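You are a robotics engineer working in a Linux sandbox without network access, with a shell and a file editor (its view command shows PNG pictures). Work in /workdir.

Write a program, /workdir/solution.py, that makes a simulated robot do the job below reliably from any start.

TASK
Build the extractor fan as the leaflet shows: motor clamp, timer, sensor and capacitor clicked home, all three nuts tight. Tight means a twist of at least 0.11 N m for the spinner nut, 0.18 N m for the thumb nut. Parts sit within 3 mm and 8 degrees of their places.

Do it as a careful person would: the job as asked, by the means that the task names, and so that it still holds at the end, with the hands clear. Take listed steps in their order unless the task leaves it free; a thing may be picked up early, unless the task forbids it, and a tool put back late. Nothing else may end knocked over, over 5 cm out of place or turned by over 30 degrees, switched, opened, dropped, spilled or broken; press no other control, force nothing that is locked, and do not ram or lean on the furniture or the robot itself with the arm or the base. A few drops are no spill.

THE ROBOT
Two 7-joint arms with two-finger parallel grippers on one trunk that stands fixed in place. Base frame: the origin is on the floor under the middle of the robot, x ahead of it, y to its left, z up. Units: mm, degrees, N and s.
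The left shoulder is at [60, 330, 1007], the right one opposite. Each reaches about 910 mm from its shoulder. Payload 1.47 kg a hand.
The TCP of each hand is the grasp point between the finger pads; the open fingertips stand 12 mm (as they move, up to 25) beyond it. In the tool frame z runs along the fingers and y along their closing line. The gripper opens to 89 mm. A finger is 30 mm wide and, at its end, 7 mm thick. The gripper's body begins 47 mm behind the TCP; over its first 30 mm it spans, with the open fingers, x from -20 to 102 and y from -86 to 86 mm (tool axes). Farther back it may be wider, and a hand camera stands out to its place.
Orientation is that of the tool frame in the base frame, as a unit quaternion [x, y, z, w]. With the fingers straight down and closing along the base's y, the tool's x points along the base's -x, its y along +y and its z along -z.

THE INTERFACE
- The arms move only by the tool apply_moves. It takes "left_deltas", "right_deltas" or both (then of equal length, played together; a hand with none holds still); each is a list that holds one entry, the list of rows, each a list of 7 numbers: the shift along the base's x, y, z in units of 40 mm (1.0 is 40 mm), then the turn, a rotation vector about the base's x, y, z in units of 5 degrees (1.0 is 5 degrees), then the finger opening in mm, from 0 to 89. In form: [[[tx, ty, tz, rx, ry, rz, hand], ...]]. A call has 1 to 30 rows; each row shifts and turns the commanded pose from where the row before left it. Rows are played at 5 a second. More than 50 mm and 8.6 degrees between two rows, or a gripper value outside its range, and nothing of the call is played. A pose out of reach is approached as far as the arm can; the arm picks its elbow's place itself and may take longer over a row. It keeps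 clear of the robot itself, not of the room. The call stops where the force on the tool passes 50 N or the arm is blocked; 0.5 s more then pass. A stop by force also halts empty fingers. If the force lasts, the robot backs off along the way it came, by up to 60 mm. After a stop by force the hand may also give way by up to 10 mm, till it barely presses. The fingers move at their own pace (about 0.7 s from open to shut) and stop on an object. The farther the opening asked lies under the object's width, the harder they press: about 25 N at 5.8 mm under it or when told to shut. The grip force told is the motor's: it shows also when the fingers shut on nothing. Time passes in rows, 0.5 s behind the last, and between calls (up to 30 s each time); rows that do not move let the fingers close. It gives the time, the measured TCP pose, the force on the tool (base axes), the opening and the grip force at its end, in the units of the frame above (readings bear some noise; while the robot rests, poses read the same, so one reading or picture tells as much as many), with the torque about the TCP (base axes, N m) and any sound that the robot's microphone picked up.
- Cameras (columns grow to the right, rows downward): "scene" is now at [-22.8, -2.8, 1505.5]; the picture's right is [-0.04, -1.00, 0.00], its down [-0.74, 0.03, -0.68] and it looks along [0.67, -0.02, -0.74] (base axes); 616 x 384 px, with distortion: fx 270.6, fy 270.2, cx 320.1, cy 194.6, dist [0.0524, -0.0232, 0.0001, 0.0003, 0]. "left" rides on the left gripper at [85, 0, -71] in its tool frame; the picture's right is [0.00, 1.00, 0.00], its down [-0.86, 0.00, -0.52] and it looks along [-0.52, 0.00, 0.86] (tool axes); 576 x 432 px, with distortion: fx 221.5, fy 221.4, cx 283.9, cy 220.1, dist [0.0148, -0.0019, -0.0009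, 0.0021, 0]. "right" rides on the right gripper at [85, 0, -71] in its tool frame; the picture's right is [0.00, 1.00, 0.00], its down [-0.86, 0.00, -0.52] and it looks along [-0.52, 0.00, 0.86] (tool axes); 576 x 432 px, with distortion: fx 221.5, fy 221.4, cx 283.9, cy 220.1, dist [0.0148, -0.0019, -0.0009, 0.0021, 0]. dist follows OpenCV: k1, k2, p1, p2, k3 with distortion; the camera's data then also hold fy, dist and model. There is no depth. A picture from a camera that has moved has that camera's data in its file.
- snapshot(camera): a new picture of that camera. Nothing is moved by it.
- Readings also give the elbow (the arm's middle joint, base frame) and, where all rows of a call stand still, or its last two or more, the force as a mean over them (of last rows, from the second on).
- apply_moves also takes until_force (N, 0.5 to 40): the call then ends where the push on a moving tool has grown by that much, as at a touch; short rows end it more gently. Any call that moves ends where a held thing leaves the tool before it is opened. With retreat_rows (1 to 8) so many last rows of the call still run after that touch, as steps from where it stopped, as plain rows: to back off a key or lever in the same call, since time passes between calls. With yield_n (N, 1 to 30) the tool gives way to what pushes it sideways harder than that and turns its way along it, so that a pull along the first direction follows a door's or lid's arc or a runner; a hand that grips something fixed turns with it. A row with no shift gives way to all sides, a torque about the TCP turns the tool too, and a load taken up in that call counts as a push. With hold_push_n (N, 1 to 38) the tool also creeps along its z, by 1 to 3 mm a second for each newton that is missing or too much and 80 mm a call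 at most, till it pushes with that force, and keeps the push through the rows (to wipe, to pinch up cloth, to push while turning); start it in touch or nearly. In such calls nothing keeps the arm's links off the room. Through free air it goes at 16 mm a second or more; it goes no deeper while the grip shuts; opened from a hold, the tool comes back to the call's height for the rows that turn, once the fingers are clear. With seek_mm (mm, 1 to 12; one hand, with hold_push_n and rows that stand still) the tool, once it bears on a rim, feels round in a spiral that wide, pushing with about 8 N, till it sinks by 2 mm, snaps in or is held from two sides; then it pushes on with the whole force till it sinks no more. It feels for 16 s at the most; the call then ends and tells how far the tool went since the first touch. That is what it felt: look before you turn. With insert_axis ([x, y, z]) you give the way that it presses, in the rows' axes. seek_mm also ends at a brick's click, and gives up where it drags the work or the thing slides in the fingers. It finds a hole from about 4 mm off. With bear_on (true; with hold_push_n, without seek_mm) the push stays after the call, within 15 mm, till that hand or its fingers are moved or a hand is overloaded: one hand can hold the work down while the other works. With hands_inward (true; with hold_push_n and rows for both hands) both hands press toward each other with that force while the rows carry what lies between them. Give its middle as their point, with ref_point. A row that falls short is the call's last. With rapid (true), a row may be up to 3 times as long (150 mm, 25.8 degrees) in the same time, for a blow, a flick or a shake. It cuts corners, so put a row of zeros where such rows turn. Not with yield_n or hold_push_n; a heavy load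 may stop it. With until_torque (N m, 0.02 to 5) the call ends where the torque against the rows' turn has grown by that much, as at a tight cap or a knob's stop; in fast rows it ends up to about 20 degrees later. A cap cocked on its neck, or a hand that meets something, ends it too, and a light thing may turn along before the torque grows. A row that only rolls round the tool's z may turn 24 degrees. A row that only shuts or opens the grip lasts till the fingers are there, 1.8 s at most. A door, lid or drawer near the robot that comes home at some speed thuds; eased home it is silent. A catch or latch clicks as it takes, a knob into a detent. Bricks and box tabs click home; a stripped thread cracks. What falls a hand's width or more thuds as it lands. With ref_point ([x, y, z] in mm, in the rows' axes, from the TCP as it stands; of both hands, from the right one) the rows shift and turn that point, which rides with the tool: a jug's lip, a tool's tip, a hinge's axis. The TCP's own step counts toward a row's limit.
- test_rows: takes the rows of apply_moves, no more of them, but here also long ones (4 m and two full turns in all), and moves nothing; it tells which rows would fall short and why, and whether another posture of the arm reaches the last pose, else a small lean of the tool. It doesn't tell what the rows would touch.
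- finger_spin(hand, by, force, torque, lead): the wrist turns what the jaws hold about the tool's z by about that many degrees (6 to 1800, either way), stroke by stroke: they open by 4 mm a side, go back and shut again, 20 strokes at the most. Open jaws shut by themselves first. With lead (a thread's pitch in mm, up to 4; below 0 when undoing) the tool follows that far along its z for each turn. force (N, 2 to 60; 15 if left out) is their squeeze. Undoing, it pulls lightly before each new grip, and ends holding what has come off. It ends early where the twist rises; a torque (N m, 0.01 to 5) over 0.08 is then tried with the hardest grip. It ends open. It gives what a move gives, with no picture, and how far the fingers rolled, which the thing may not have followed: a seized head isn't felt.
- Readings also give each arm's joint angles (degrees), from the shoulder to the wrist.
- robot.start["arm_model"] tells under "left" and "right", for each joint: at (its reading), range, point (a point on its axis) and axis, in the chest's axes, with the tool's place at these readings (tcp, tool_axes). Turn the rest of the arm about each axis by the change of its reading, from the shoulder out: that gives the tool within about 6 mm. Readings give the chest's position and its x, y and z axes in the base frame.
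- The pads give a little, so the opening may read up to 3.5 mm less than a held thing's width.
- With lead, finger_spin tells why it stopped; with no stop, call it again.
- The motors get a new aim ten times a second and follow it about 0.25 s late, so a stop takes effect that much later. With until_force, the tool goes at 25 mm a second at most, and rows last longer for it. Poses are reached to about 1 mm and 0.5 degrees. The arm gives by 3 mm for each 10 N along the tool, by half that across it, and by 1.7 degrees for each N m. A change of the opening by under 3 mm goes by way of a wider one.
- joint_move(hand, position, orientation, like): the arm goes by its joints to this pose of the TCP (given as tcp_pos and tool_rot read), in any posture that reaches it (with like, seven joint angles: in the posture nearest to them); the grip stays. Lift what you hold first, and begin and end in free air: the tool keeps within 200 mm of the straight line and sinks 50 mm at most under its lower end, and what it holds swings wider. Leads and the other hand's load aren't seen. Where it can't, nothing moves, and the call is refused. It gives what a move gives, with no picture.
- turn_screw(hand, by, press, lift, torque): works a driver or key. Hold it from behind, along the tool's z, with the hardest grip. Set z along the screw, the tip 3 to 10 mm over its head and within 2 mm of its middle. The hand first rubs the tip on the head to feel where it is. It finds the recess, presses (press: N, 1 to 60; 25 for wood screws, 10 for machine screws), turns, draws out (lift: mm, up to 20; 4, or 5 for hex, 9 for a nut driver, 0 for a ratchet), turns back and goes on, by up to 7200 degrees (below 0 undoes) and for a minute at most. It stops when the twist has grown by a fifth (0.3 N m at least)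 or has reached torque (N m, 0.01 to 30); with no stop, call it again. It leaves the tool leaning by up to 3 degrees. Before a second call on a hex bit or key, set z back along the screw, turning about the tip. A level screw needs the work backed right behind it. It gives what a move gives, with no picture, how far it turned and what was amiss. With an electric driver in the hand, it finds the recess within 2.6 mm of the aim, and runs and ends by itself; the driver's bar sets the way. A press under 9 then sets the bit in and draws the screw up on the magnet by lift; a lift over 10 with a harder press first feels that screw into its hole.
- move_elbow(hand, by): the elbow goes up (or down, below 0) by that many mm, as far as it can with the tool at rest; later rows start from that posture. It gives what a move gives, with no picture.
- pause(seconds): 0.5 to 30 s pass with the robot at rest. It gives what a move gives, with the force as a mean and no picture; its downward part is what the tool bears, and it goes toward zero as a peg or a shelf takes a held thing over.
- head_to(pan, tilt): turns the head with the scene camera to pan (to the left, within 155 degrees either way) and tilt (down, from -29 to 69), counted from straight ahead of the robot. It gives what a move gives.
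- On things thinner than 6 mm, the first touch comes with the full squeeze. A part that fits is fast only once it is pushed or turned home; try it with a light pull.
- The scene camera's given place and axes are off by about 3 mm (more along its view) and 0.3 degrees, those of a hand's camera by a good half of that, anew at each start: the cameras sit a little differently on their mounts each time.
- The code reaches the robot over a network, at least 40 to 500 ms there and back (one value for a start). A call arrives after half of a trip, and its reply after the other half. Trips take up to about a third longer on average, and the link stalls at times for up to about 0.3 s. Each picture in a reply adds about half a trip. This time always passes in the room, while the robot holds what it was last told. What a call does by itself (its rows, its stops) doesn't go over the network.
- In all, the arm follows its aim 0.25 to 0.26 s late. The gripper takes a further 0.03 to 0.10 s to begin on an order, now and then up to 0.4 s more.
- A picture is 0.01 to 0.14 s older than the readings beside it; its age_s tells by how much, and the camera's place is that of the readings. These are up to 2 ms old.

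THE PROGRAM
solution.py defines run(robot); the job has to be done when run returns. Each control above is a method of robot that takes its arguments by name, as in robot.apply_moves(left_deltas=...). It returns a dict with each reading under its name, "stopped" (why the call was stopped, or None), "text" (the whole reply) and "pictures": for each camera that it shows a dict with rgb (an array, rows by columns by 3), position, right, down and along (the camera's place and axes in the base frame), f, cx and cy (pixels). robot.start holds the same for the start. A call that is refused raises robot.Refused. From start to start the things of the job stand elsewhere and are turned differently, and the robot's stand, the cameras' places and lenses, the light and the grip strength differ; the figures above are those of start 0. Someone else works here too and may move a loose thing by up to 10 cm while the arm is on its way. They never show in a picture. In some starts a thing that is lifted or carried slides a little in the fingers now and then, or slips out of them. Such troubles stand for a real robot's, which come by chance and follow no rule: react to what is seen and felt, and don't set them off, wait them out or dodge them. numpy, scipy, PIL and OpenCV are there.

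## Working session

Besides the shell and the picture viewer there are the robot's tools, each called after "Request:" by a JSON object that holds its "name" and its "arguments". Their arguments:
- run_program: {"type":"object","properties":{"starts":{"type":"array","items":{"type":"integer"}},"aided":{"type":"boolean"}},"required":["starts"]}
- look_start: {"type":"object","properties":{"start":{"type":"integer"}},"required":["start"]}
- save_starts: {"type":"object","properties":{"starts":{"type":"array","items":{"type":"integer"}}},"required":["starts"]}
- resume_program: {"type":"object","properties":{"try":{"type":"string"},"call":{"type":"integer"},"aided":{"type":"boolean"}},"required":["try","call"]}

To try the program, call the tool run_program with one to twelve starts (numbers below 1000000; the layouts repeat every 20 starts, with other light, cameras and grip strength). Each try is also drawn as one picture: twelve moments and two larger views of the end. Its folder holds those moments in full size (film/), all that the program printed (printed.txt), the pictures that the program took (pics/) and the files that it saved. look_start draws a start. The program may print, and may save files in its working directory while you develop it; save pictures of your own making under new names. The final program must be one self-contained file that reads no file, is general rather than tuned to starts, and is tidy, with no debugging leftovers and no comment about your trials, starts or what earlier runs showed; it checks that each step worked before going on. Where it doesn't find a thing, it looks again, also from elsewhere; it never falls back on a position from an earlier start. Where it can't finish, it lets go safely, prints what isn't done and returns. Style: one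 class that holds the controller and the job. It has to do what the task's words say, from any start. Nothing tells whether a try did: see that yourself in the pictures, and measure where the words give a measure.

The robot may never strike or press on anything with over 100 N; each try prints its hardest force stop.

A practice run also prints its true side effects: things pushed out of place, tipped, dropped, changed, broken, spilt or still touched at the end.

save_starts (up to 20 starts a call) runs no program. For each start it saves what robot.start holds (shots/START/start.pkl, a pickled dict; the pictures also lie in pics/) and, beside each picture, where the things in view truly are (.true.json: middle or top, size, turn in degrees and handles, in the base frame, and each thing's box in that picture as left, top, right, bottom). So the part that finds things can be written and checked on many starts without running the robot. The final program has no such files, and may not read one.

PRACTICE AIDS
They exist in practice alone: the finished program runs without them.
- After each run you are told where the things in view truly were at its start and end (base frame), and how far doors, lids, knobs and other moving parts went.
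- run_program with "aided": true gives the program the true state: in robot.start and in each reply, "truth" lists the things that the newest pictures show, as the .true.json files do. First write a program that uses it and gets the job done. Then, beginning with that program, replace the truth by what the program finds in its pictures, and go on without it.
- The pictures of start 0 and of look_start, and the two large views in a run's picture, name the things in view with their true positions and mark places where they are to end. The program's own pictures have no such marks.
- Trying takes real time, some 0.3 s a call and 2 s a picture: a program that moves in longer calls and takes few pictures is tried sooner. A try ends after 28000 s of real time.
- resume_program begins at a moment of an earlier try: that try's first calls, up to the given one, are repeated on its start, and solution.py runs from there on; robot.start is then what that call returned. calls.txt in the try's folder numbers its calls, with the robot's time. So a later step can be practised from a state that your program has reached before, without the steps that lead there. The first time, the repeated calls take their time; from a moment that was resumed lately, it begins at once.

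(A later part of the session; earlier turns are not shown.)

```bash
cd /workdir/dev; sed -n 421,820p src/4_builder.py
```

```text
        for pinch, tip, lean in product(kind.pinches, (0, 90, -90), range(-30, 71, 10)):
            for direction in pinch.directions:
                attitude = pose(turn=(0, -tip, 0)) @ pose(yaw=-direction)
                grasp, slack = grasp_pose(pinch, direction, tip + lean), 0
                if (tilt(start @ grasp) < 108 or abs((start @ grasp)[2, 1]) > 0.6
                        or kind.radius > 40 and (tip or not 0 <= lean <= 40)):
                    continue
                if kind.radius < 40:
                    grasp = cornered_grasp(kind, pinch, direction, tip + lean,
                                           [(start, floor), (attitude, lowest(kind.prisms, attitude))])
                    x, _, z = carried(inv(grasp), middle_of(kind))
                    slack = max(abs(x) - 10, z + 6 - fingertip(pinch.width), 0)
                for hand in SHOULDERS if slack < 7 else ():
                    cost = self.strain(hand, start @ grasp, pinch.width + 10, obstacles) + 10 * bool(tip) + slack / 3
                    cost += (180 - tilt(start @ grasp)) / 60 + abs(lean) / 90 + 5 * abs((start @ grasp)[2, 1])
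                    ways.append((cost, Plan(name, hand, pinch, grasp, attitude)))
        for cost, plan in sorted(ways, key=lambda way: way[0])[:30]:
            if np.isfinite(cost):
                for goal in self.resting_places(name, plan.hand, plan.grasp, plan.pinch.width + 10, plan.goal):
                    return plan._replace(goal=goal)
        raise RuntimeError(f"no way was found to take up the fallen {name}")

    def in_reach(self, housing):
        """Whether a hand can stand upright over every seat that is still to be worked on."""
        tools = [housing @ tool_pose(np.add(kind.seat, (0, 0, kind.pinches[0].height + 60)), 0)
                 for name, kind in PARTS.items() if name not in self.done]
        return all(min(stretch(hand, tool) for hand in SHOULDERS) < FULL_STRETCH - 8 for tool in tools)

    def in_the_way(self, sweep):
        return [name for name, frame in self.loose.items() if name in PARTS and min(
            distances(prism, raised(frame, 3)[None, :3, 3])[0] for prism in sweep) < PARTS[name].radius + 8]

    def plan_slide(self):
        """The shortest slide that brings the housing within reach, and the floor that it sweeps."""
        start, least, best = self.loose[HOUSING], np.inf, None
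        floor = [Prism(WHITE, box(216, 148), 0, 12)]
        for shift in sorted(product(range(-160, 161, 8), repeat=2), key=norm):
            if norm(shift) >= least:
                break
            goal = pose((*shift, 0)) @ start
            if self.in_reach(pose((*np.multiply(shift, 1 - 6 / max(6, norm(shift))), 0)) @ start) and self.in_reach(goal):
                sweep = [prism for share in np.linspace(0, 1, 5)
                         for prism in placed(floor, pose((*np.multiply(shift, share), 0)) @ start)]
                cost = norm(shift) + 50 * len(self.in_the_way(sweep))
                if cost < least:
                    least, best = cost, (goal, sweep)
        if best is None:
            raise RuntimeError("the housing cannot be brought within reach")
        return best

    # ------------------------------------------------------------ handling

    def hover(self, hand, place, point, lift=0):
        """Brings `point` in the tool over a place in the housing, measures the housing, and gives the view."""
        for _ in range(4):
            self.survey([HOUSING])
            goal = self.loose[HOUSING] @ place
            self.travel(hand, goal @ inv(point))
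            view = self.look(hand)
            self.review([view], HOUSING)
            if HOUSING in self.loose and not self.refine(HOUSING, [view], lift=lift):
                del self.loose[HOUSING]
            if HOUSING in self.loose and norm((self.loose[HOUSING] @ place - goal)[:2, 3]) < 8:
                return view
            if HOUSING in self.loose:
                self.loose[HOUSING] = upright(self.loose[HOUSING], TABLE_HEIGHT)
        raise RuntimeError("the housing could not be measured")

    def find_level(self, hand):
        """Learns from the size at which the housing shows how high a hand's camera truly is."""
        housing = self.loose[HOUSING]
        self.hover(hand, pose(yaw=bearing(hand, housing[:3, 3]) + 180 - heading(housing)), FINGERS_DOWN, 3)
        self.level[hand] = TABLE_HEIGHT - self.loose[HOUSING][2, 3]
        self.loose[HOUSING] = upright(self.loose[HOUSING], TABLE_HEIGHT)

    def sight(self, plan):
        """Brings a hand over the thing that it is to take, and measures that thing anew."""
        name, hand, kind, before = plan.name, plan.hand, KINDS[plan.name], self.loose[plan.name]
        if hand not in self.level:
            self.find_level(hand)
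        self.travel(hand, before @ plan.grasp)
        view = self.look(hand)
        self.review([view], name)
        if name not in self.loose or norm((self.loose[name] - before)[:2, 3]) > 20:
            raise RuntimeError(f"the {name} is not where it was")
        if not self.refine(name, [view]) and name not in self.fallen:
            del self.loose[name]
            raise RuntimeError(f"the {name} could not be measured")
        if name not in self.fallen:
            turn = wrapped(heading(self.loose[name]) - heading(before), kind.period) * (kind.period != ROUND)
            self.loose[name] = pose(self.loose[name][:3, 3], heading(before) + turn)

    def take(self, plan):
        """Closes the fingers on a thing, and measures how it sits in them."""
        name, hand, kind = plan.name, plan.hand, KINDS[plan.name]
        self.sight(plan)
        goal, room = self.loose[name] @ plan.grasp, 10 if name in self.fallen else 18
        if np.isinf(self.strain(hand, raised(goal, 1), plan.pinch.width + room - 4, self.obstacles(self.loose[name], name))):
            raise RuntimeError(f"the {name} has to be taken another way")
        self.opening[hand] = min(89, round(plan.pinch.width + room))
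        top = max(corners(prism)[:, 2].max() for prism in placed(kind.prisms, self.loose[name]))
        clear = top + 12 - carried(goal, hand_surface(round(plan.pinch.width)))[:, 2].min()
        self.move(hand, pose(clear * (np.array([0, 0, 1]) - goal[2, 1] * goal[:3, 1])) @ goal, 25)
        if self.move(hand, goal, 5, until_force=5) and self.tool(hand)[2, 3] > goal[2, 3] + 3:
            raise RuntimeError(f"the fingers met something over the {name}")
        if abs(self.grip(hand, 0) - plan.pinch.width) > 3:
            self.grip(hand, plan.pinch.width + room)
            raise RuntimeError(f"the fingers did not close on the {name}")
        if name in self.fallen:
            del self.loose[name]
            self.held, self.in_hand = plan, inv(plan.grasp)
            return
        view, tool = self.look(hand), self.tool(hand)
        guess, frame = self.loose.pop(name), upright(tool, TABLE_HEIGHT)
        centred = upright(tool @ inv(plan.grasp), TABLE_HEIGHT)
        guess = pose(frame[:3, 1] * (frame[:3, 1] @ (centred - guess)[:3, 3])) @ guess
        if plan.pinch.directions != ANY:
            guess = pose(guess[:3, 3], heading(centred))
        spin = 3 if plan.pinch.directions == ANY and kind.period != ROUND else 0
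        found, _ = self.measure([view], self.model(name), guess, (1.5, 0.15, 0, 0, 0, spin),
                                self.surroundings(guess[:3, 3], 100), pose(guess[:3, 3], heading(tool)), (3, 2, 1.5))
        self.held, self.in_hand = plan, inv(tool) @ found

    def check_hold(self, view):
        """Measures how far the load has slid along the fingers."""
        tool = self.tool(self.held.hand)
        before, others = tool @ self.in_hand, self.surroundings(tool[:3, 3], 200)
        fits = [self.measure([view], KINDS[self.held.name].prisms, raised(before, -slide), (0, 0, 2, 0, 0, 0),
                             others, radii=(3, 2, 1.5)) for slide in (0, 2.5, 5, 7.5, 10, -2.5)]
        found, agreement = max(fits, key=lambda fit: fit[1] - 0.02 * norm((fit[0] - before)[:3, 3]))
        if agreement > 0.3 and norm((found - before)[:3, 3]) > 1.2:
            self.in_hand = inv(tool) @ found

    def let_go(self, hand):
        """Opens the fingers a little, and tells the pose that the load had."""
        plan, frame = self.held, self.tool(hand) @ self.in_hand
        self.held = self.in_hand = None
        self.grip(hand, plan.pinch.width + 10)
        return frame

    def set_down(self, goal):
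        """Stands the load on an empty place of the table."""
        name, hand = self.held.name, self.held.hand
        self.travel(hand, goal @ inv(self.in_hand))
        view = self.look(hand)
        self.review([view])
        self.check_hold(view)
        spot = np.array([[*carried(goal, middle_of(PARTS[name]))[:2], TABLE_HEIGHT + 3]])
        if any(distances(prism, spot)[0] < PARTS[name].radius + 5 for prism in self.surroundings(spot[0], 200)):
            raise RuntimeError(f"the place for the {name} is no longer empty")
        self.move(hand, raised(goal, 25) @ inv(self.in_hand), 25)
        if not self.lower(hand, 45, 3):
            raise RuntimeError(f"the {name} did not meet the table")
        self.loose[name] = self.let_go(hand)
        if abs((self.loose[name] - goal)[2, 3]) > 6:
            self.fallen.add(name)
        if name not in self.fallen:
            self.loose[name] = upright(self.loose[name], TABLE_HEIGHT)
        self.rise(hand)

    def relay(self, plan):
        self.take(plan)
        self.set_down(plan.goal)

    def retrieve(self, name):
        """Gets a fallen part to stand upright on the table, unless it turns out to sit in its seat."""
        kind = PARTS[name]
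        for _ in range(6):
            self.seek(name)
            frame, seat = self.loose[name], raised(self.seat(name), kind.thread)
            turn = wrapped(heading(frame) - heading(seat), kind.period) * (kind.period != ROUND)
            if tilt(frame) < 6 and abs(turn) < 7 and norm((frame - seat)[:3, 3]) < 2.5:
                self.fitted[name] = inv(self.loose[HOUSING]) @ upright(self.loose.pop(name), seat[2, 3])
            elif tilt(frame) < 10 and frame[2, 3] < TABLE_HEIGHT + 3:
                self.loose[name] = upright(frame, TABLE_HEIGHT)
            else:
                self.relay(self.plan_righting(name))
                continue
            self.fallen.remove(name)
            return
        raise RuntimeError(f"the {name} could not be stood up")

    def bring_housing_near(self):
        """Slides the housing by a post till its seats are within reach."""
        goal, sweep = self.plan_slide()
        for name in self.in_the_way(sweep):
            plan = self.plan_relay(name, sweep, False)
            if plan is None:
                raise RuntimeError(f"the {name} cannot be moved out of the housing's way")
            self.relay(plan)
        plan = self.plan(HOUSING, self.loose[HOUSING], goal, 360, TABLE_LEANS)
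        if plan is None:
            raise RuntimeError("the housing cannot be taken hold of")
        self.take(plan)
        tool = self.tool(plan.hand)
        shift = (goal - tool @ self.in_hand)[:2, 3]
        self.play(plan.hand, self.line(plan.hand, tool, pose((*shift, 0)) @ tool, 4), until_force=15)
        self.loose[HOUSING] = upright(self.let_go(plan.hand), TABLE_HEIGHT)
        self.hover(plan.hand, inv(self.loose[HOUSING]) @ self.tool(plan.hand), np.eye(4))

    def insert(self, plan):
        """Lowers the load into its seat, feeling round if it lands on the rim, and lets it go."""
        name, hand, kind = plan.name, plan.hand, PARTS[plan.name]
        seat = pose(kind.seat, kind.period * round(heading(inv(self.loose[HOUSING]) @ plan.goal) / kind.period))

        def goal(height):
            return raised(self.loose[HOUSING] @ seat, height)

        def height():
            return (self.tool(hand) @ self.in_hand - goal(0))[2, 3]

        def home():
            return self.snaps > snaps if kind.clicks else height() < (kind.thread + 3 if kind.thread else 2)

        self.check_hold(self.hover(hand, seat, self.in_hand))
        if np.isinf(self.strain(hand, goal(6) @ inv(self.in_hand), plan.pinch.width + 6, self.obstacles(goal(0)))):
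            raise RuntimeError(f"the {name} has to be put in another way")
        self.move(hand, self.above(hand, goal(0) @ inv(self.in_hand)))
        self.move(hand, goal(kind.entry + 10) @ inv(self.in_hand), 5, until_force=4)
        snaps = self.snaps
        for x, y in FEELING:
            view = self.look(hand)
            self.refine(HOUSING, [view], 2)
            self.check_hold(view)
            offset = pose(pose(yaw=heading(self.tool(hand)))[:3, :3] @ (x, y, 0))
            self.settle(hand, offset @ goal(max(kind.entry + 2.5, height() - 8)), self.in_hand)
            self.lower(hand, height() - kind.thread + 3, 3.5, 2)
            for force in (8, 14, 22):
                if not home() and height() < kind.entry - 1.5:
                    self.lower(hand, height() - kind.thread + 1 + 0.4 * force, force, 1.5)
            if home():
                self.let_go(hand)
                self.fitted[name] = raised(seat, kind.thread)
                return
            self.move(hand, raised(self.tool(hand), max(5, kind.entry + 9 - height())), 5)
        raise RuntimeError(f"the {name} does not go into its seat")

    def screw(self, name):
        """Turns a nut down its thread till it is tight."""
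        kind, seat = PARTS[name], self.seat(name)
        hand = min(SHOULDERS, key=lambda hand: stretch(hand, seat @ grasp_pose(kind.pinches[0], 0, 0)))
        grasp = grasp_pose(kind.pinches[0], bearing(hand, seat[:3, 3]) + 180 - heading(seat), 0)

        def goal(height):
            return raised(self.seat(name), height) @ grasp

        if hand not in self.level:
            self.find_level(hand)
        self.hover(hand, pose(kind.seat), inv(grasp))
        height = self.fitted[name][2, 3] - kind.seat[2]
        self.opening[hand] = round(kind.pinches[0].width + 14)
        self.move(hand, goal(height + 22), 15)
        self.refine(HOUSING, [self.look(hand)], 2)
        self.move(hand, goal(height + 9), 5, until_force=5)
        self.settle(hand, goal(height + 2), np.eye(4))
        self.lower(hand, self.tool(hand)[2, 3] - goal(height)[2, 3], 5)
        for _ in range(7):
            self.command("finger_spin", hand=hand, by=1000, force=15, torque=kind.torque, lead=1.0)
            height = max(0, self.tool(hand)[2, 3] - goal(0)[2, 3])
            self.fitted[name] = pose(np.add(kind.seat, (0, 0, height)))
            if "torque asked for" in str(self.readings["stopped"]):
                if height < kind.thread / 2:
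                    self.fitted[name] = pose(kind.seat)
                    return
                self.command("finger_spin", hand=hand, by=-300, force=40, lead=-1.0)
            self.move(hand, goal(height), 5)
        raise RuntimeError(f"the {name} did not come tight")

    def press(self, spots, opening):
        """Pushes a fingertip down on a part, at the handiest of the spots on it that can be reached."""
        housing = self.loose[HOUSING]
        obstacles = boxed(self.surroundings(housing[:3, 3], 300, HOUSING) + placed(KINDS[HOUSING].prisms, housing))
        fingers = [tool_pose((0, side * (opening + 7) / 2 * (opening > 0), fingertip(opening)), yaw)
                   for side in (1, -1) for yaw in (0, 180)]
        ways = [min((self.strain(hand, housing @ spot @ finger, opening, obstacles), hand, number)
                    for hand in SHOULDERS for number, finger in enumerate(fingers)) + (spot,) for spot in spots]
        for _, hand, number, spot in [way for way in ways if np.isfinite(way[0])]:
            def goal(height):
                return raised(self.loose[HOUSING] @ spot @ fingers[number], height)

            if hand not in self.level:
                self.find_level(hand)
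            self.hover(hand, spot @ fingers[number], np.eye(4))
            self.opening[hand], snaps = opening, self.snaps
            self.move(hand, goal(48), 15)
            self.refine(HOUSING, [self.look(hand)], 2)
            self.move(hand, goal(22), 5, until_force=4)
            self.settle(hand, goal(14), np.eye(4))
            self.lower(hand, self.tool(hand)[2, 3] - goal(-5)[2, 3], 4, 2)
            reached = self.tool(hand)[2, 3] < goal(3)[2, 3]
            for force in (10, 20):
                if reached and self.snaps == snaps:
                    self.lower(hand, 2 + 0.4 * force, force, 1.5)
            self.move(hand, raised(self.tool(hand), 25), 5)
            self.rise(hand)
            if reached or self.snaps > snaps:
                return

    def relatch(self):
        """Pushes the clicked parts home again for as long as a catch is known to have let go."""
        names, pushes = [name for name in self.fitted if PARTS[name].clicks], []
        for name in names:
            top = max(prism.high for prism in PARTS[name].prisms)
            if name != "motor clamp":
                pushes.append(([self.fitted[name] @ pose((0, 0, top), yaw) for yaw in (0, 90)], 0))
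            elif "duct ring" not in self.fitted:
                turn = wrapped(heading(self.fitted.get("impeller", np.eye(4))), 60)
                pushes += [([pose(PARTS[name].seat, turn + gap) @ pose((radius, 0, top)) for radius in (41.5, 40, 43)], 50)
                           for gap in (150, 330, 150)]
        for spots, opening in pushes:
            if self.snaps - self.pops < len(names):
                self.press(spots, opening)
        if self.snaps - self.pops < len(names):
            raise RuntimeError("a catch has let go and was not heard to take again")

    def confirm(self, name, hand):
        """Looks from above whether a part sits in its seat; a click has told that already."""
        view, kind = self.hover(hand, inv(self.loose[HOUSING]) @ self.tool(hand), np.eye(4)), PARTS[name]
        guess = self.loose[HOUSING] @ self.fitted.pop(name)
        found, agreement = self.measure([view], kind.prisms, guess, (1, 1, 0.5, 0, 0, 3 * (kind.period != ROUND)),
                                        self.surroundings(guess[:3, 3], 100))
        if not kind.clicks and (agreement < 0.35 or norm((found - guess)[:3, 3]) > 3):
            self.loose[name] = guess
            self.fallen.add(name)
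            raise RuntimeError(f"the {name} is not seen in its seat")
        self.fitted[name] = inv(self.loose[HOUSING]) @ guess @ pose(yaw=heading(inv(guess) @ found))

    # ------------------------------------------------------------ the job

    def fit(self, name):
        """Does one step of the leaflet."""
        self.survey([LEAFLET, HOUSING])
        for part in sorted(self.fallen):
            self.retrieve(part)
        self.survey([name] * (name not in self.fitted))
        if not self.in_reach(self.loose[HOUSING]):
            self.bring_housing_near()
        if name not in self.fitted:
            plan = self.plan_to_seat(name, self.loose[name])
            if plan is None:
                plan = self.plan_relay(name)
                if plan is None:
                    raise RuntimeError(f"no way was found to take the {name} to its seat")
                self.relay(plan)
                plan = self.plan_to_seat(name, self.loose[name])
                if plan is None:
                    raise RuntimeError(f"the {name} has to be moved once more")
            self.take(plan)
            self.insert(plan)
            self.confirm(name, plan.hand)
        if PARTS[name].torque and name not in self.tight:
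            self.screw(name)
            self.tight.add(name)
        self.relatch()

    def recover(self, attempt):
        """Frees the hands after a mishap: a load is left on an empty place, each time another."""
        if self.held and self.held.name == HOUSING:
            self.loose[HOUSING] = upright(self.let_go(self.held.hand), TABLE_HEIGHT)
        for hand in self.away - self.cramped:
            self.rise(hand)
        if self.held:
            name, hand, pinch, _, goal = self.held
            self.survey([HOUSING])
            places = list(islice(self.resting_places(name, hand, inv(self.in_hand), pinch.width + 10, goal), attempt + 1))
            if not places:
                raise RuntimeError(f"there is no place to leave the {name}")
            self.set_down(places[-1])

    def persist(self, step, name=None):
        """Tries a step again and again, and tells whether it was done."""
        for attempt in range(8):
            try:
                self.recover(attempt)
                step()
                return True
            except (RuntimeError, LookupError, ValueError, self.robot.Refused) as mishap:
                print(mishap)
                if attempt in (2, 5) and name and name not in self.fitted and not self.held:
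                    self.fallen.add(name)
        return False

    def build(self):
        for name in PARTS:
            if not self.persist(lambda: self.fit(name), name):
                break
            self.done.append(name)
        self.persist(self.withdraw)
        left = [name for name in PARTS if name not in self.done]
        print("Not done: " + ", ".join(left) if left else "The fan is built.")


def run(robot):
    FanBuilder(robot).build()
```

```bash
cd /workdir/dev; cat hooks.py; echo ------; cat exp4.py; echo -----; cat rl.sh; cat lg.sh; echo ----; cat lv.py; echo; cat t3.py; cat tplan.py; ls /workdir /workdir/*/ | head -80
```

```text
# ================= development only =================
import pickle, time, traceback, re
_L = open('log.txt', 'w')
_TN = {'fan housing': HOUSING, 'fan motor': 'motor', 'motor clamp': 'motor clamp', 'timer module': 'timer', 'humidity sensor': 'sensor', 'capacitor': 'capacitor', 'impeller': 'impeller', 'spinner nut': 'spinner nut', 'duct ring': 'duct ring', 'fan grille': 'grille', 'thumb nut': 'thumb nut', 'fan leaflet': LEAFLET}
_D = [0]
def _f(x):
    if isinstance(x, np.ndarray) and x.shape == (4, 4):
        z = x[:3, 2]
        return '<%.1f %.1f %.1f y%.1f t%.1f>' % (*x[:3, 3], heading(x), np.degrees(np.arccos(np.clip(z[2], -1, 1))))
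    if isinstance(x, Plan): return 'Plan(%s %s w%g g%s -> %s)' % (x.name, x.hand, x.pinch.width, _f(x.grasp), _f(x.goal))
    if isinstance(x, (float, np.floating)): return '%.2f' % x
    if isinstance(x, SimpleNamespace): return 'v%s' % getattr(x, 'n', '')
    if isinstance(x, Prism): return 'P'
    if isinstance(x, np.ndarray): return str(x.round(2).tolist()) if x.size < 8 else 'arr'
    if isinstance(x, (list, tuple)): return '[' + ' '.join(map(_f, x[:6])) + ']'
    return str(x)
def log(*a): print(' ' * _D[0] + ' '.join(map(_f, a)), file=_L, flush=True)
class Proxy:
    def __init__(s, r): s.r = r; s.start = r.start; s.Refused = r.Refused; s.n = 0; s.pic = None; s.truth = None
    def __getattr__(s, k):
        def call(**kw):
            s.n += 1; R = getattr(s.r, k)(**kw)
            if k == 'snapshot': s.pic = R['pictures'][kw['camera']]; s.truth = R.get('truth'); R.get('heard') and log('SNAPSHOT HEARD', R['heard']); return R
            h = kw.get('hand') or ('left' if 'left_deltas' in kw else 'right')
            x = {a: b for a, b in R.items() if not a.startswith(('left_', 'right_', 'chest', 'head', 'truth', 'text', 'pictures', 'left joints', 'right joints', 'stopped in')) and a != 't' and b is not None}
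            log('.%d %s t%.0f %s n%s p%s F%s M%s o%s %s' % (s.n, k[:5], R['t'], h[0], len(kw.get(h + '_deltas', [[]])[0]), R[h + '_tcp_pos'], R[h + '_force'], R[h + '_moment'][2], str(R[h + '_opening']) + (' q%s' % [round(q) for q in R[h + '_joint angles']] if k != 'apply_moves' or len(kw[h + '_deltas'][0]) > 7 else ''), re.sub(r'stopped in row (\d+) \(\w+ hand\): the force on the tool changed by as much[^"]*', r'TOUCH \1', str(x))[:260] if x else ''))
            return R
        return call
class Logged(FanBuilder):
    def keep(s, v, hand):
        v.n = s.robot.n; p = dict(s.robot.pic); p['rgb'] = cv2.imencode('.png', p['rgb'])[1]
        pickle.dump(dict(pic=p, hand=hand, camera=v.camera, tool=s.tool(hand) if hand in SHOULDERS else None, opening=s.readings.get(hand + '_opening'), loose=dict(s.loose), fitted=dict(s.fitted), in_hand=s.in_hand, held=s.held and (s.held.name, s.held.grasp), truth=s.robot.truth, table=None if s.table is None else np.packbits(s.table), stack=[f.name for f in traceback.extract_stack() if f.name in _W]), open('v%03d.pkl' % v.n, 'wb'))
    def look(s, hand):
        new = hand not in s.mount; v = super().look(hand); s.keep(v, hand)
        log('look', v, hand, 'bias', s.bias[hand][0], *(('mount', s.mount[hand][:3, 3] - CAMERA_MOUNT[:3, 3]) if new and hand in s.mount else ()))
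        return v
    def measure(s, views, prisms, guess, spread, others, frame=None, *a, **kw):
        r = super().measure(views, prisms, guess, spread, others, frame, *a, **kw); F = guess if frame is None else frame
        if tuple(spread[:2]) != (0, 0): log('measure', ([n for n, k in KINDS.items() if k.prisms is prisms] + [HOUSING])[0], F[:3, :3].T @ (r[0] - guess)[:3, 3], F[:3, :3].T @ turn_between(guess, r[0]), r[1])
        return r
    def review(s, views, focus=None):
        b = dict(s.loose); super().review(views, focus)
        for n in KINDS:
            if (n in b) != (n in s.loose) or n in b and norm((b[n] - s.loose[n])[:3, 3]) > 8: log('CHANGE', n, b.get(n), s.loose.get(n))
        for t in s.robot.truth or ():
            n = _TN[t['name']]; c = [(norm(f[:2, 3] - t['centre'][:2]), m) for m, f in s.loose.items() if m == n or n == 'thumb nut' and n in m]
            if c and min(c)[0] > 6 and t['foot_top_z'][0] < 743 or t['tilt'] > 3 and t['foot_top_z'][0] < 743: log('TRUTH differs', n, t['centre'], t['yaw'], t['tilt'])
    def check_hold(s, view):
        b = s.in_hand; super().check_hold(view); tr = [t for t in s.robot.truth or () if _TN[t['name']] in s.held.name and norm(np.subtract(t['centre'], s.tool(s.held.hand)[:3, 3])) < 75]
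        log('hold', (s.in_hand - b)[2, 3], s.tool(s.held.hand) @ s.in_hand, [(t['centre'], t['yaw'], t['tilt'], t['foot_top_z']) for t in tr])
    def overviews(s):
        for views in super().overviews():
            pickle.dump(dict(pic={**views[0].lens, 'rgb': cv2.imencode('.png', views[0].lens['rgb'])[1]}, clear=views[0].clear, camera=views[0].camera), open('s%03d.pkl' % views[-1].n, 'wb'))
            yield views
    def inspect(s, name, place, expected):
        t0 = time.process_time(); r = super().inspect(name, place, expected)
        log('INSPECT', name, r, s.robot.n, *((carried(s.loose[name], middle_of(PARTS[name])), tilt(s.loose[name])) if r else ()), 'true', sorted([(t['centre'], t['yaw'], t['tilt']) for t in s.robot.truth or () if _TN[t['name']] == name or _TN[t['name']] == name[-9:]], key=lambda t: norm(t[0] - place))[:1], 'cpu', time.process_time() - t0)
        return r
    def lower(s, hand, *a):
        r = super().lower(hand, *a)
        if s.in_hand is not None and HOUSING in s.loose and s.held.name in PARTS:
            e = inv(s.seat(s.held.name)) @ s.tool(hand) @ s.in_hand
            if norm(e[:2, 3]) < 20: log('LOW', s.held.name, e, r)
        return r
    def confirm(s, name, hand):
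        r = super().confirm(name, hand)
        log('TRUTH', [(t['name'], t['centre'], t['yaw'], t['tilt'], t['foot_top_z']) for t in s.robot.truth or () if _TN[t['name']] in (HOUSING, name) or _TN[t['name']] == name[-9:]]); return r
_W = 'survey plan_to_seat plan_relay take set_down bring_housing_near insert click screw confirm fit hover find_level check_hold settle recover press relatch park retrieve seek inspect plan_righting'.split()
def _wrap(k):
    f = getattr(Logged, k, None)
    if f is None: return
    def g(s, *a, **kw):
        quiet = k in ('settle', 'check_hold', 'hover', 'survey', 'recover', 'plan_to_seat', 'park', 'relatch')
        if not quiet: log('>' + k, *a)
        _D[0] += 1
        try: r = f(s, *a, **kw)
        except Exception as e:
            _D[0] -= 1; log('!' + k, repr(e)); raise
        _D[0] -= 1
        if k == 'settle': log('settled', (a[1] - s.tool(a[0]) @ a[2])[:3, 3], turn_between(s.tool(a[0]) @ a[2], a[1]))
        elif r is not None and not quiet: log('<' + k, r)
        return r
    setattr(Logged, k, g)
for _k in _W: _wrap(_k)
def run(robot):
    t0 = time.time(); b = Logged(Proxy(robot))
    try: b.build()
    except Stop: print('STOP')
    except Exception: print(traceback.format_exc()[-400:]); log(traceback.format_exc())
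    log('END', b.done, 'real %.0f cpu %.0f' % (time.time() - t0, time.process_time()))

class Stop(BaseException): pass
_fails = [0]
_fit = Logged.fit
def _fit2(s, name):
    try: return _fit(s, name)
    except Exception as e:
        if not isinstance(e, RuntimeError): log(traceback.format_exc())
        _fails[0] += 1
        if _fails[0] >= MAXFAIL: raise Stop()
        raise
Logged.fit = _fit2
MAXFAIL = 8
------

def _drop(s, name, mode, rng):
    s.survey([LEAFLET, HOUSING, name])
    if name in s.fallen: return
    if not s.in_reach(s.loose[HOUSING]): s.bring_housing_near()
    plan = s.plan_relay(name)
    if plan is None: return
    s.take(plan); hand = plan.hand
    if mode == 'housing':
        p = carried(s.loose[HOUSING], np.array([rng.uniform(-90, 90), rng.uniform(-55, 55), 0]))
        s.travel(hand, tool_pose(p, bearing(hand, p) + 180))
    else:
        p = plan.goal[:3, 3]
        s.travel(hand, tool_pose(p, bearing(hand, p) + 180 + rng.uniform(-40, 40), 80))
        if mode == 'side': s.move(hand, raised(s.tool(hand), -35), 20)
    log('DROP', name, mode, s.tool(hand) @ s.in_hand)
    s.held = s.in_hand = None; s.fallen.add(name); s.grip(hand, 89); s.grip(hand, 89)
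def _build(s):
    rng = np.random.default_rng(int(s.robot.start['pictures']['scene']['rgb'].sum()))
    s.screw = lambda name: s.fitted.__setitem__(name, pose(PARTS[name].seat) @ pose((0, 0, 6)))
    for name in PARTS:
        mode = rng.choice(MODES.get(name, ['none']))
        if mode != 'none': s.persist(lambda: _drop(s, name, mode, rng))
        if not s.persist(lambda: s.fit(name), name): break
        s.done.append(name)
    s.persist(s.withdraw)
    print(s.done[-1:])
Logged.build = _build
_M = ['side', 'high', 'housing']
MODES = {'motor': ['side', 'housing', 'none'], 'motor clamp': ['side', 'housing', 'none', 'none'], 'timer': _M, 'sensor': _M, 'capacitor': _M, 'spinner nut': _M, 'first thumb nut': _M}
MAXFAIL = 4
_seek = Logged.seek
def _seek2(s, name):
    try: return _seek(s, name)
    except RuntimeError as e:
        if 'not found' in str(e): raise Stop()
        raise
Logged.seek = _seek2
-----
#!/bin/bash
for r in /workdir/runs/$1*; do echo "== ${r##*/}"; grep -E "DROP|INSPECT|<plan_righting|^!fit|out of reach|Traceback|<confirm" $r/log.txt | sed -E 's/^ *//; s/\.00//g; s/(\.[0-9])[0-9]/\1/g; s/ cpu.*//; s/<plan_righting Plan/P/; s/RuntimeError//; s/<confirm.*/ok/; s/^\.[0-9]+ apply t[0-9]+ //; s/F\[.* q\[/q[/; s/hand out of reach, approached as far as the arm can//' | cut -c1-${2:-170}; done
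#!/bin/bash
# lg.sh run from to  : log between patterns, shortened
awk "/$2/{f=1} f{print} f&&/$3/{if(n++>=0&&!/$2/)exit}" /workdir/runs/$1*/log.txt | grep -v 'look v.*bias' | sed 's/^ *//; s/, /,/g; s/apply //' | cut -c1-${4:-200}
----
import sys,glob,pickle,time; sys.path.insert(0,'/workdir/dev')
for f in sorted(glob.glob('/workdir/dev/src/[1234]_*.py')): exec(open(f).read())
from mont import mont
def lv(run,n):
    d=pickle.load(open(glob.glob(f'/workdir/runs/{run}*/v{n:03d}.pkl')[0],'rb')); d['pic']['rgb']=cv2.imdecode(d['pic']['rgb'],1)
    v=make_view(d['pic'],d['camera'],[(d['tool'],finger_blocks(d['opening']))] if d['tool'] is not None else []); v.d=d; v.n=n; return v
def allv(run): return [int(f[-7:-4]) for f in sorted(glob.glob(f'/workdir/runs/{run}*/v???.pkl'))]
def state(v):
    b=FanBuilder(SimpleNamespace(start={})); d=v.d; b.loose=dict(d['loose']); b.fitted=dict(d['fitted']); b.in_hand=d['in_hand']; b.tool=lambda h:d['tool']
    if d['held']: b.held=Plan(d['held'][0],d['hand'],None,d['held'][1],None)
    if d['table'] is not None: b.table=np.unpackbits(d['table'])[:len(MAP_X)*len(MAP_Y)].reshape(len(MAP_X),-1)>0
    return b
def show(v,crop=(0,0,576,432),s=1,g=.7,pts=None):
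    im=cv2.resize(v.lens['rgb'][crop[1]:crop[3],crop[0]:crop[2]],None,fx=s,fy=s,interpolation=cv2.INTER_CUBIC); im=(255*(im/255.)**g).astype(np.uint8)
    if pts is not None:
        for q in pixels(v,pts[:,:3]): cv2.circle(im,tuple(np.round((q-crop[:2]+.5)*s-.5).astype(int)),1,(255,0,0),-1)
    cv2.putText(im,str(v.n),(3,14),0,.5,(255,255,0),1); return im
if __name__=='__main__':
    a=sys.argv; crop=(188,170,388,380) if a[2]=='c' else (0,0,576,432)
    mont([show(lv(a[1],int(n)),crop,2.4 if a[2]=='c' else 1) for n in a[3:]],'/workdir/dev/t.png',4 if a[2]=='c' else 3)

exec(open('/workdir/dev/lv.py').read().split("if __name__")[0])
vs=[lv('016_start54',n) for n in (126,129,131)]
for v in vs: lay_on_table(v,740)
b=state(vs[2]); b.loose.pop('sensor'); kind=PARTS['sensor']
t0=time.time(); pl=list(islice(stray_places(kind,vs[:2],b.scene(np.zeros(3),np.inf),b.table,740),3)); print(pl,time.time()-t0)
sc=b.scene(pl[0],200); cells=norm((map_points(0)-pl[0])[...,:2],axis=2)<60
p=next(stray_places(kind,vs,sc,cells,740)); print(p,time.time()-t0)
F=any_attitude(kind,vs,sc,p); print(carried(F,middle_of(kind)),F[:3,:3].round(2),time.time()-t0)
middle=pose(middle_of(kind))
for turn in (0,180,90,-90):
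    g=F@middle@pose(turn=(0,turn,0))@inv(middle)
    f,a=b.measure(vs,kind.prisms,g,(2,2,2,6,6,6),sc,g@middle,(3,2,1.5,1.5)); print(turn,a,mark_contrast(MARKS['sensor'],vs,sc,f),carried(f,middle_of(kind)).round(1),f[:3,2].round(2))
def ln(t): 
    l=pose(yaw=-heading(t))@t; return round(np.degrees(np.arctan2(-l[0,2],-l[2,2])))
for name in ['motor','motor clamp','sensor','capacitor','spinner nut']:
  for turn in ((90,0,0),(0,90,0),(0,180,0)):
    out=[]
    for yaw in (0,90,180,270):
        k=PARTS[name]; R=pose(yaw=yaw)@pose(turn=turn); R=pose(-carried(R,middle_of(k)))@R; R=pose((600,-290,740-lowest(k.prisms,R)))@R
        bb=state(vs[2]); bb.loose.pop('sensor'); bb.loose[name]=R; bb.fallen={name}
        t0=time.time()
        try:
            P=bb.plan_righting(name); m=carried(inv(P.grasp),middle_of(k))
            out.append('%s %d>%d t%d (%d,%d) x%.0f d%.0f'%(P.hand[0],ln(R@P.grasp),ln(P.goal@P.grasp),tilt(P.goal),*P.goal[:2,3],m[0],fingertip(P.pinch.width)-m[2]))
        except RuntimeError as e: out.append('none')
    print(name,turn,' | '.join(out),'%.1fs'%(time.time()-t0))
import sys,glob,pickle,time; sys.path.insert(0,'/workdir/dev')
for f in sorted(glob.glob('/workdir/dev/src/[1234]_*.py')): exec(open(f).read())
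from layouts import truth
TN={'fan housing':HOUSING,'fan motor':'motor','motor clamp':'motor clamp','timer module':'timer','humidity sensor':'sensor','capacitor':'capacitor','impeller':'impeller','spinner nut':'spinner nut','duct ring':'duct ring','fan grille':'grille','thumb nut':'first thumb nut','fan leaflet':LEAFLET}
LF={0:(1013,-185,-88),1:(937,-156,-78),3:(949,-96,-86),4:(928,-107,-99),5:(943,-198,-95),8:(993,-54,-100),10:(971,-168,-88),11:(944,-176,-99),13:(927,-56,-89),15:(909,-84,-85),17:(914,-21,-92),19:(988,-86,-95),2:(937,-5,-98)}
def lean(p): return int(round(np.degrees(np.arccos(np.clip(-p.grasp[2,2],-1,1)))))
class Sim(FanBuilder):
    def take(s,p): s.log.append(f"{p.name[:1]+p.name[-3:]}:{p.hand[0]}{lean(p)}"); del s.loose[p.name]
    def relay(s,p): s.take(p); s.loose[p.name]=p.goal; s.log[-1]+='>(%d,%d)'%tuple(p.goal[:2,3]); s.n+=1
    def insert(s,p): s.fitted[p.name]=inv(s.loose[HOUSING])@p.goal
    def survey(s,w): pass
    def confirm(s,*a): pass
    def screw(s,n): pass
    def relatch(s): pass
    def bring_housing_near(s):
        goal,sweep=s.plan_slide()
        for n in s.in_the_way(sweep): s.relay(s.plan_relay(n,sweep,False))
        p=s.plan(HOUSING,s.loose[HOUSING],goal,360,TABLE_LEANS); s.log.append('SLIDE %s%d %s'%(p.hand[0],lean(p),(goal-s.loose[HOUSING])[:2,3].round())); s.loose[HOUSING]=goal
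for st in map(int,sys.argv[1:]):
    b=Sim(SimpleNamespace(start={})); b.log=[]; b.n=0; t0=time.time()
    for t in truth(st):
        n=TN[t['name']]; n='second thumb nut' if n in b.loose else n
        b.loose[n]=pose((*t['centre'][:2],740),t['yaw'])
    x,y,a=LF.get(st,(940,-100,-90)); b.loose[LEAFLET]=pose((x,y,740),a+90)
    x0=min(f[0,3]-KINDS[n].radius*.8 for n,f in b.loose.items())-20
    P=map_points(740); b.table=(P[...,0]>x0)&(P[...,1]>-750)&(P[...,1]<600)
    try:
        for n in PARTS: b.fit(n); b.done.append(n)
    except RuntimeError as e: b.log.append('FAIL '+str(e))
    print(st,'%.0fs'%(time.time()-t0),b.n,' '.join(b.log),flush=True)
/workdir:
__pycache__
dev
pics
runs
shots
solution.py
start0

/workdir/__pycache__/:
solution.cpython-313.pyc

/workdir/dev/:
base.py
cam.py
colstat.py
exp1.py
exp2.py
exp3.py
exp4.py
fing.py
fing2.py
fith.py
fith2.py
fitp.py
hooks.py
hpar.pkl
hpar2.pkl
layouts.py
lg.sh
link.py
lv.py
mask89.npy
mk.sh
mont.py
pp.sh
rect.py
res.py
rl.sh
run1.py
run2.py
run3.py
run4.py
run5.py
run6.py
scenes0.png
scenes1.png
src
src_bak1
t.png
t1.py
t2.png
t2.py
t3.py
tdet.py
tempty.py
tplan.py
trough.py
vis.py

/workdir/pics/:

/workdir/runs/:
011_start41
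011_start42
012_start40
012_start41
012_start42
012_start44
013_start0
013_start1
013_start3
013_start4
013_start6
013_start8
014_start0
014_start1
014_start3
014_start6
014_start8
```

```bash
cd /workdir/runs; for r in 016_start4[5-9] 016_start5*; do echo "== $r"; awk '/>screw spinner/{f=1} f&&/finge|pop|snap/{print} /<*>fit duct/{exit}' $r/log.txt | sed 's/^ *//; s/q\[[^]]*\]//; s/, /,/g' | cut -c1-230; done | head -70; grep -l test_rows /workdir/dev/*.py
```

```text
== 016_start45
.253 finge t475 r n0 p[622.3,-163.1,828.5] F[0.8,-0.4,0.8] M-0.02 o25.9  {'stopped': 'it has come off its thread and is still held','heard': 'pop','fingers rolled': 141.0,'strokes': 2}
.255 finge t540 r n0 p[621.8,-164.6,826.1] F[-0.2,-1.3,0.8] M0.01 o38.7  {'fingers rolled': 1000.0,'strokes': 7}
.257 finge t606 r n0 p[621.7,-164.4,823.4] F[-0.3,0.0,0.2] M0.02 o40.0  {'fingers rolled': 1000.0,'strokes': 7}
.259 finge t622 r n0 p[621.9,-163.5,823.8] F[0.4,0.6,0.1] M0.0 o38.8  {'stopped': 'the twist at the wrist rose to the torque asked for','fingers rolled': 22.0,'strokes': 2}
.267 apply t634 r n12 p[646.8,-209.0,794.1] F[-0.7,-1.0,1.5] M0.03 o49.9  {'stopped': "TOUCH 12",'heard': 'snap'}
== 016_start46
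.174 finge t442 r n0 p[604.9,-134.3,827.1] F[0.3,-0.1,-0.3] M0.02 o38.3  {'fingers rolled': 1000.0,'strokes': 7}
.176 finge t462 r n0 p[604.7,-134.8,826.8] F[-0.4,2.7,0.6] M0.03 o25.5  {'stopped': 'it has come off its thread and is still held','heard': 'pop','fingers rolled': 244.0,'strokes': 3}
.178 finge t531 r n0 p[604.7,-133.9,824.4] F[-0.9,0.4,0.5] M0.02 o39.6  {'stopped': 'the twist at the wrist rose to the torque asked for','fingers rolled': 914.0,'strokes': 8}
.188 apply t554 l n12 p[585.0,-90.1,794.4] F[0.2,-0.4,0.6] M0.03 o49.8  {'stopped': "TOUCH 12",'heard': 'snap'}
== 016_start47
.191 finge t418 r n0 p[679.5,-210.7,826.4] F[-0.1,-0.1,0.3] M-0.04 o38.4  {'fingers rolled': 1000.0,'strokes': 7}
.193 finge t482 r n0 p[679.4,-210.6,824.4] F[-0.6,-0.1,0.5] M-0.02 o39.7  {'fingers rolled': 1000.0,'strokes': 7}
.195 finge t502 r n0 p[679.7,-210.8,823.4] F[0.0,-1.2,-0.1] M-0.01 o40.0  {'stopped': 'the twist at the wrist rose to the torque asked for','fingers rolled': 129.0,'strokes': 3}
== 016_start48
.197 finge t442 r n0 p[570.5,-7.5,825.9] F[-0.1,-0.5,0.7] M0.0 o38.9  {'fingers rolled': 1000.0,'strokes': 7}
.199 finge t507 r n0 p[570.7,-7.8,824.5] F[0.0,0.4,0.9] M0.0 o39.3  {'fingers rolled': 1000.0,'strokes': 7}
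.201 finge t526 r n0 p[570.1,-7.9,824.3] F[1.1,0.1,-0.6] M0.01 o38.4  {'stopped': 'the twist at the wrist rose to the torque asked for','fingers rolled': 135.0,'strokes': 3}
== 016_start49
.179 finge t427 r n0 p[607.8,-192.4,825.5] F[0.3,-0.2,-0.1] M-0.03 o38.3  {'heard': 'pop','fingers rolled': 1000.0,'strokes': 7}
.181 finge t492 r n0 p[607.9,-192.4,823.2] F[-0.4,0.0,-0.2] M0.0 o38.6  {'fingers rolled': 1000.0,'strokes': 7}
.183 finge t511 r n0 p[607.8,-192.3,822.3] F[-0.1,-0.2,-0.4] M0.01 o38.8  {'stopped': 'the twist at the wrist rose to the torque asked for','fingers rolled': 141.0,'strokes': 3}
.191 apply t526 r n12 p[638.9,-232.8,794.4] F[-1.0,-0.9,1.6] M0.06 o49.4  {'stopped': "TOUCH 12",'heard': 'snap'}
== 016_start50
.218 finge t490 r n0 p[642.5,-46.2,826.1] F[-0.2,-1.1,-0.6] M-0.03 o38.9  {'fingers rolled': 1000.0,'strokes': 7}
.220 finge t555 r n0 p[642.8,-47.4,823.6] F[0.5,0.9,0.4] M0.0 o38.4  {'fingers rolled': 1000.0,'strokes': 7}
.222 finge t575 r n0 p[641.8,-46.1,823.2] F[0.0,-0.4,0.4] M-0.02 o39.9  {'stopped': 'the twist at the wrist rose to the torque asked for','fingers rolled': 129.0,'strokes': 3}
== 016_start51
.166 finge t305 r n0 p[663.2,-185.7,829.1] F[-0.8,-0.3,0.0] M-0.04 o26.0  {'stopped': 'it has come off its thread and is still held','heard': 'pop','fingers rolled': 180.0,'strokes': 2}
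.168 finge t371 r n0 p[663.6,-185.9,829.1] F[-0.4,0.9,-0.3] M0.02 o38.8  {'fingers rolled': 1000.0,'strokes': 7}
.170 finge t443 r n0 p[662.4,-185.9,826.1] F[-0.1,0.1,0.1] M0.01 o39.0  {'stopped': 'the twist at the wrist rose to the torque asked for','fingers rolled': 953.0,'strokes': 8}
== 016_start52
.174 finge t394 r n0 p[653.8,-137.2,826.8] F[-0.6,-0.9,-0.6] M0.0 o38.8  {'fingers rolled': 1000.0,'strokes': 7}
.176 finge t447 r n0 p[654.0,-136.7,823.5] F[0.5,0.5,0.0] M0.0 o26.0  {'stopped': 'it has come off its thread and is still held','heard': 'pop','fingers rolled': 825.0,'strokes': 6}
.178 finge t477 r n0 p[653.6,-137.9,822.5] F[-0.4,0.2,0.7] M0.0 o38.4  {'stopped': 'the twist at the wrist rose to the torque asked for','fingers rolled': 312.0,'strokes': 4}
.187 apply t492 r n11 p[682.9,-180.2,794.5] F[-1.0,-0.6,1.1] M0.01 o49.4  {'stopped': "TOUCH 11",'heard': 'snap'}
== 016_start53
.164 finge t388 r n0 p[502.7,-20.4,827.5] F[0.1,-0.4,-0.3] M-0.04 o38.4  {'fingers rolled': 1000.0,'strokes': 7}
.166 finge t452 r n0 p[502.7,-21.1,825.2] F[1.0,-0.1,0.2] M0.0 o40.0  {'fingers rolled': 1000.0,'strokes': 7}
.168 finge t470 r n0 p[502.6,-20.6,824.8] F[-0.1,1.0,0.1] M-0.04 o39.4  {'stopped': 'the twist at the wrist rose to the torque asked for','fingers rolled': 141.0,'strokes': 3}
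== 016_start54
```

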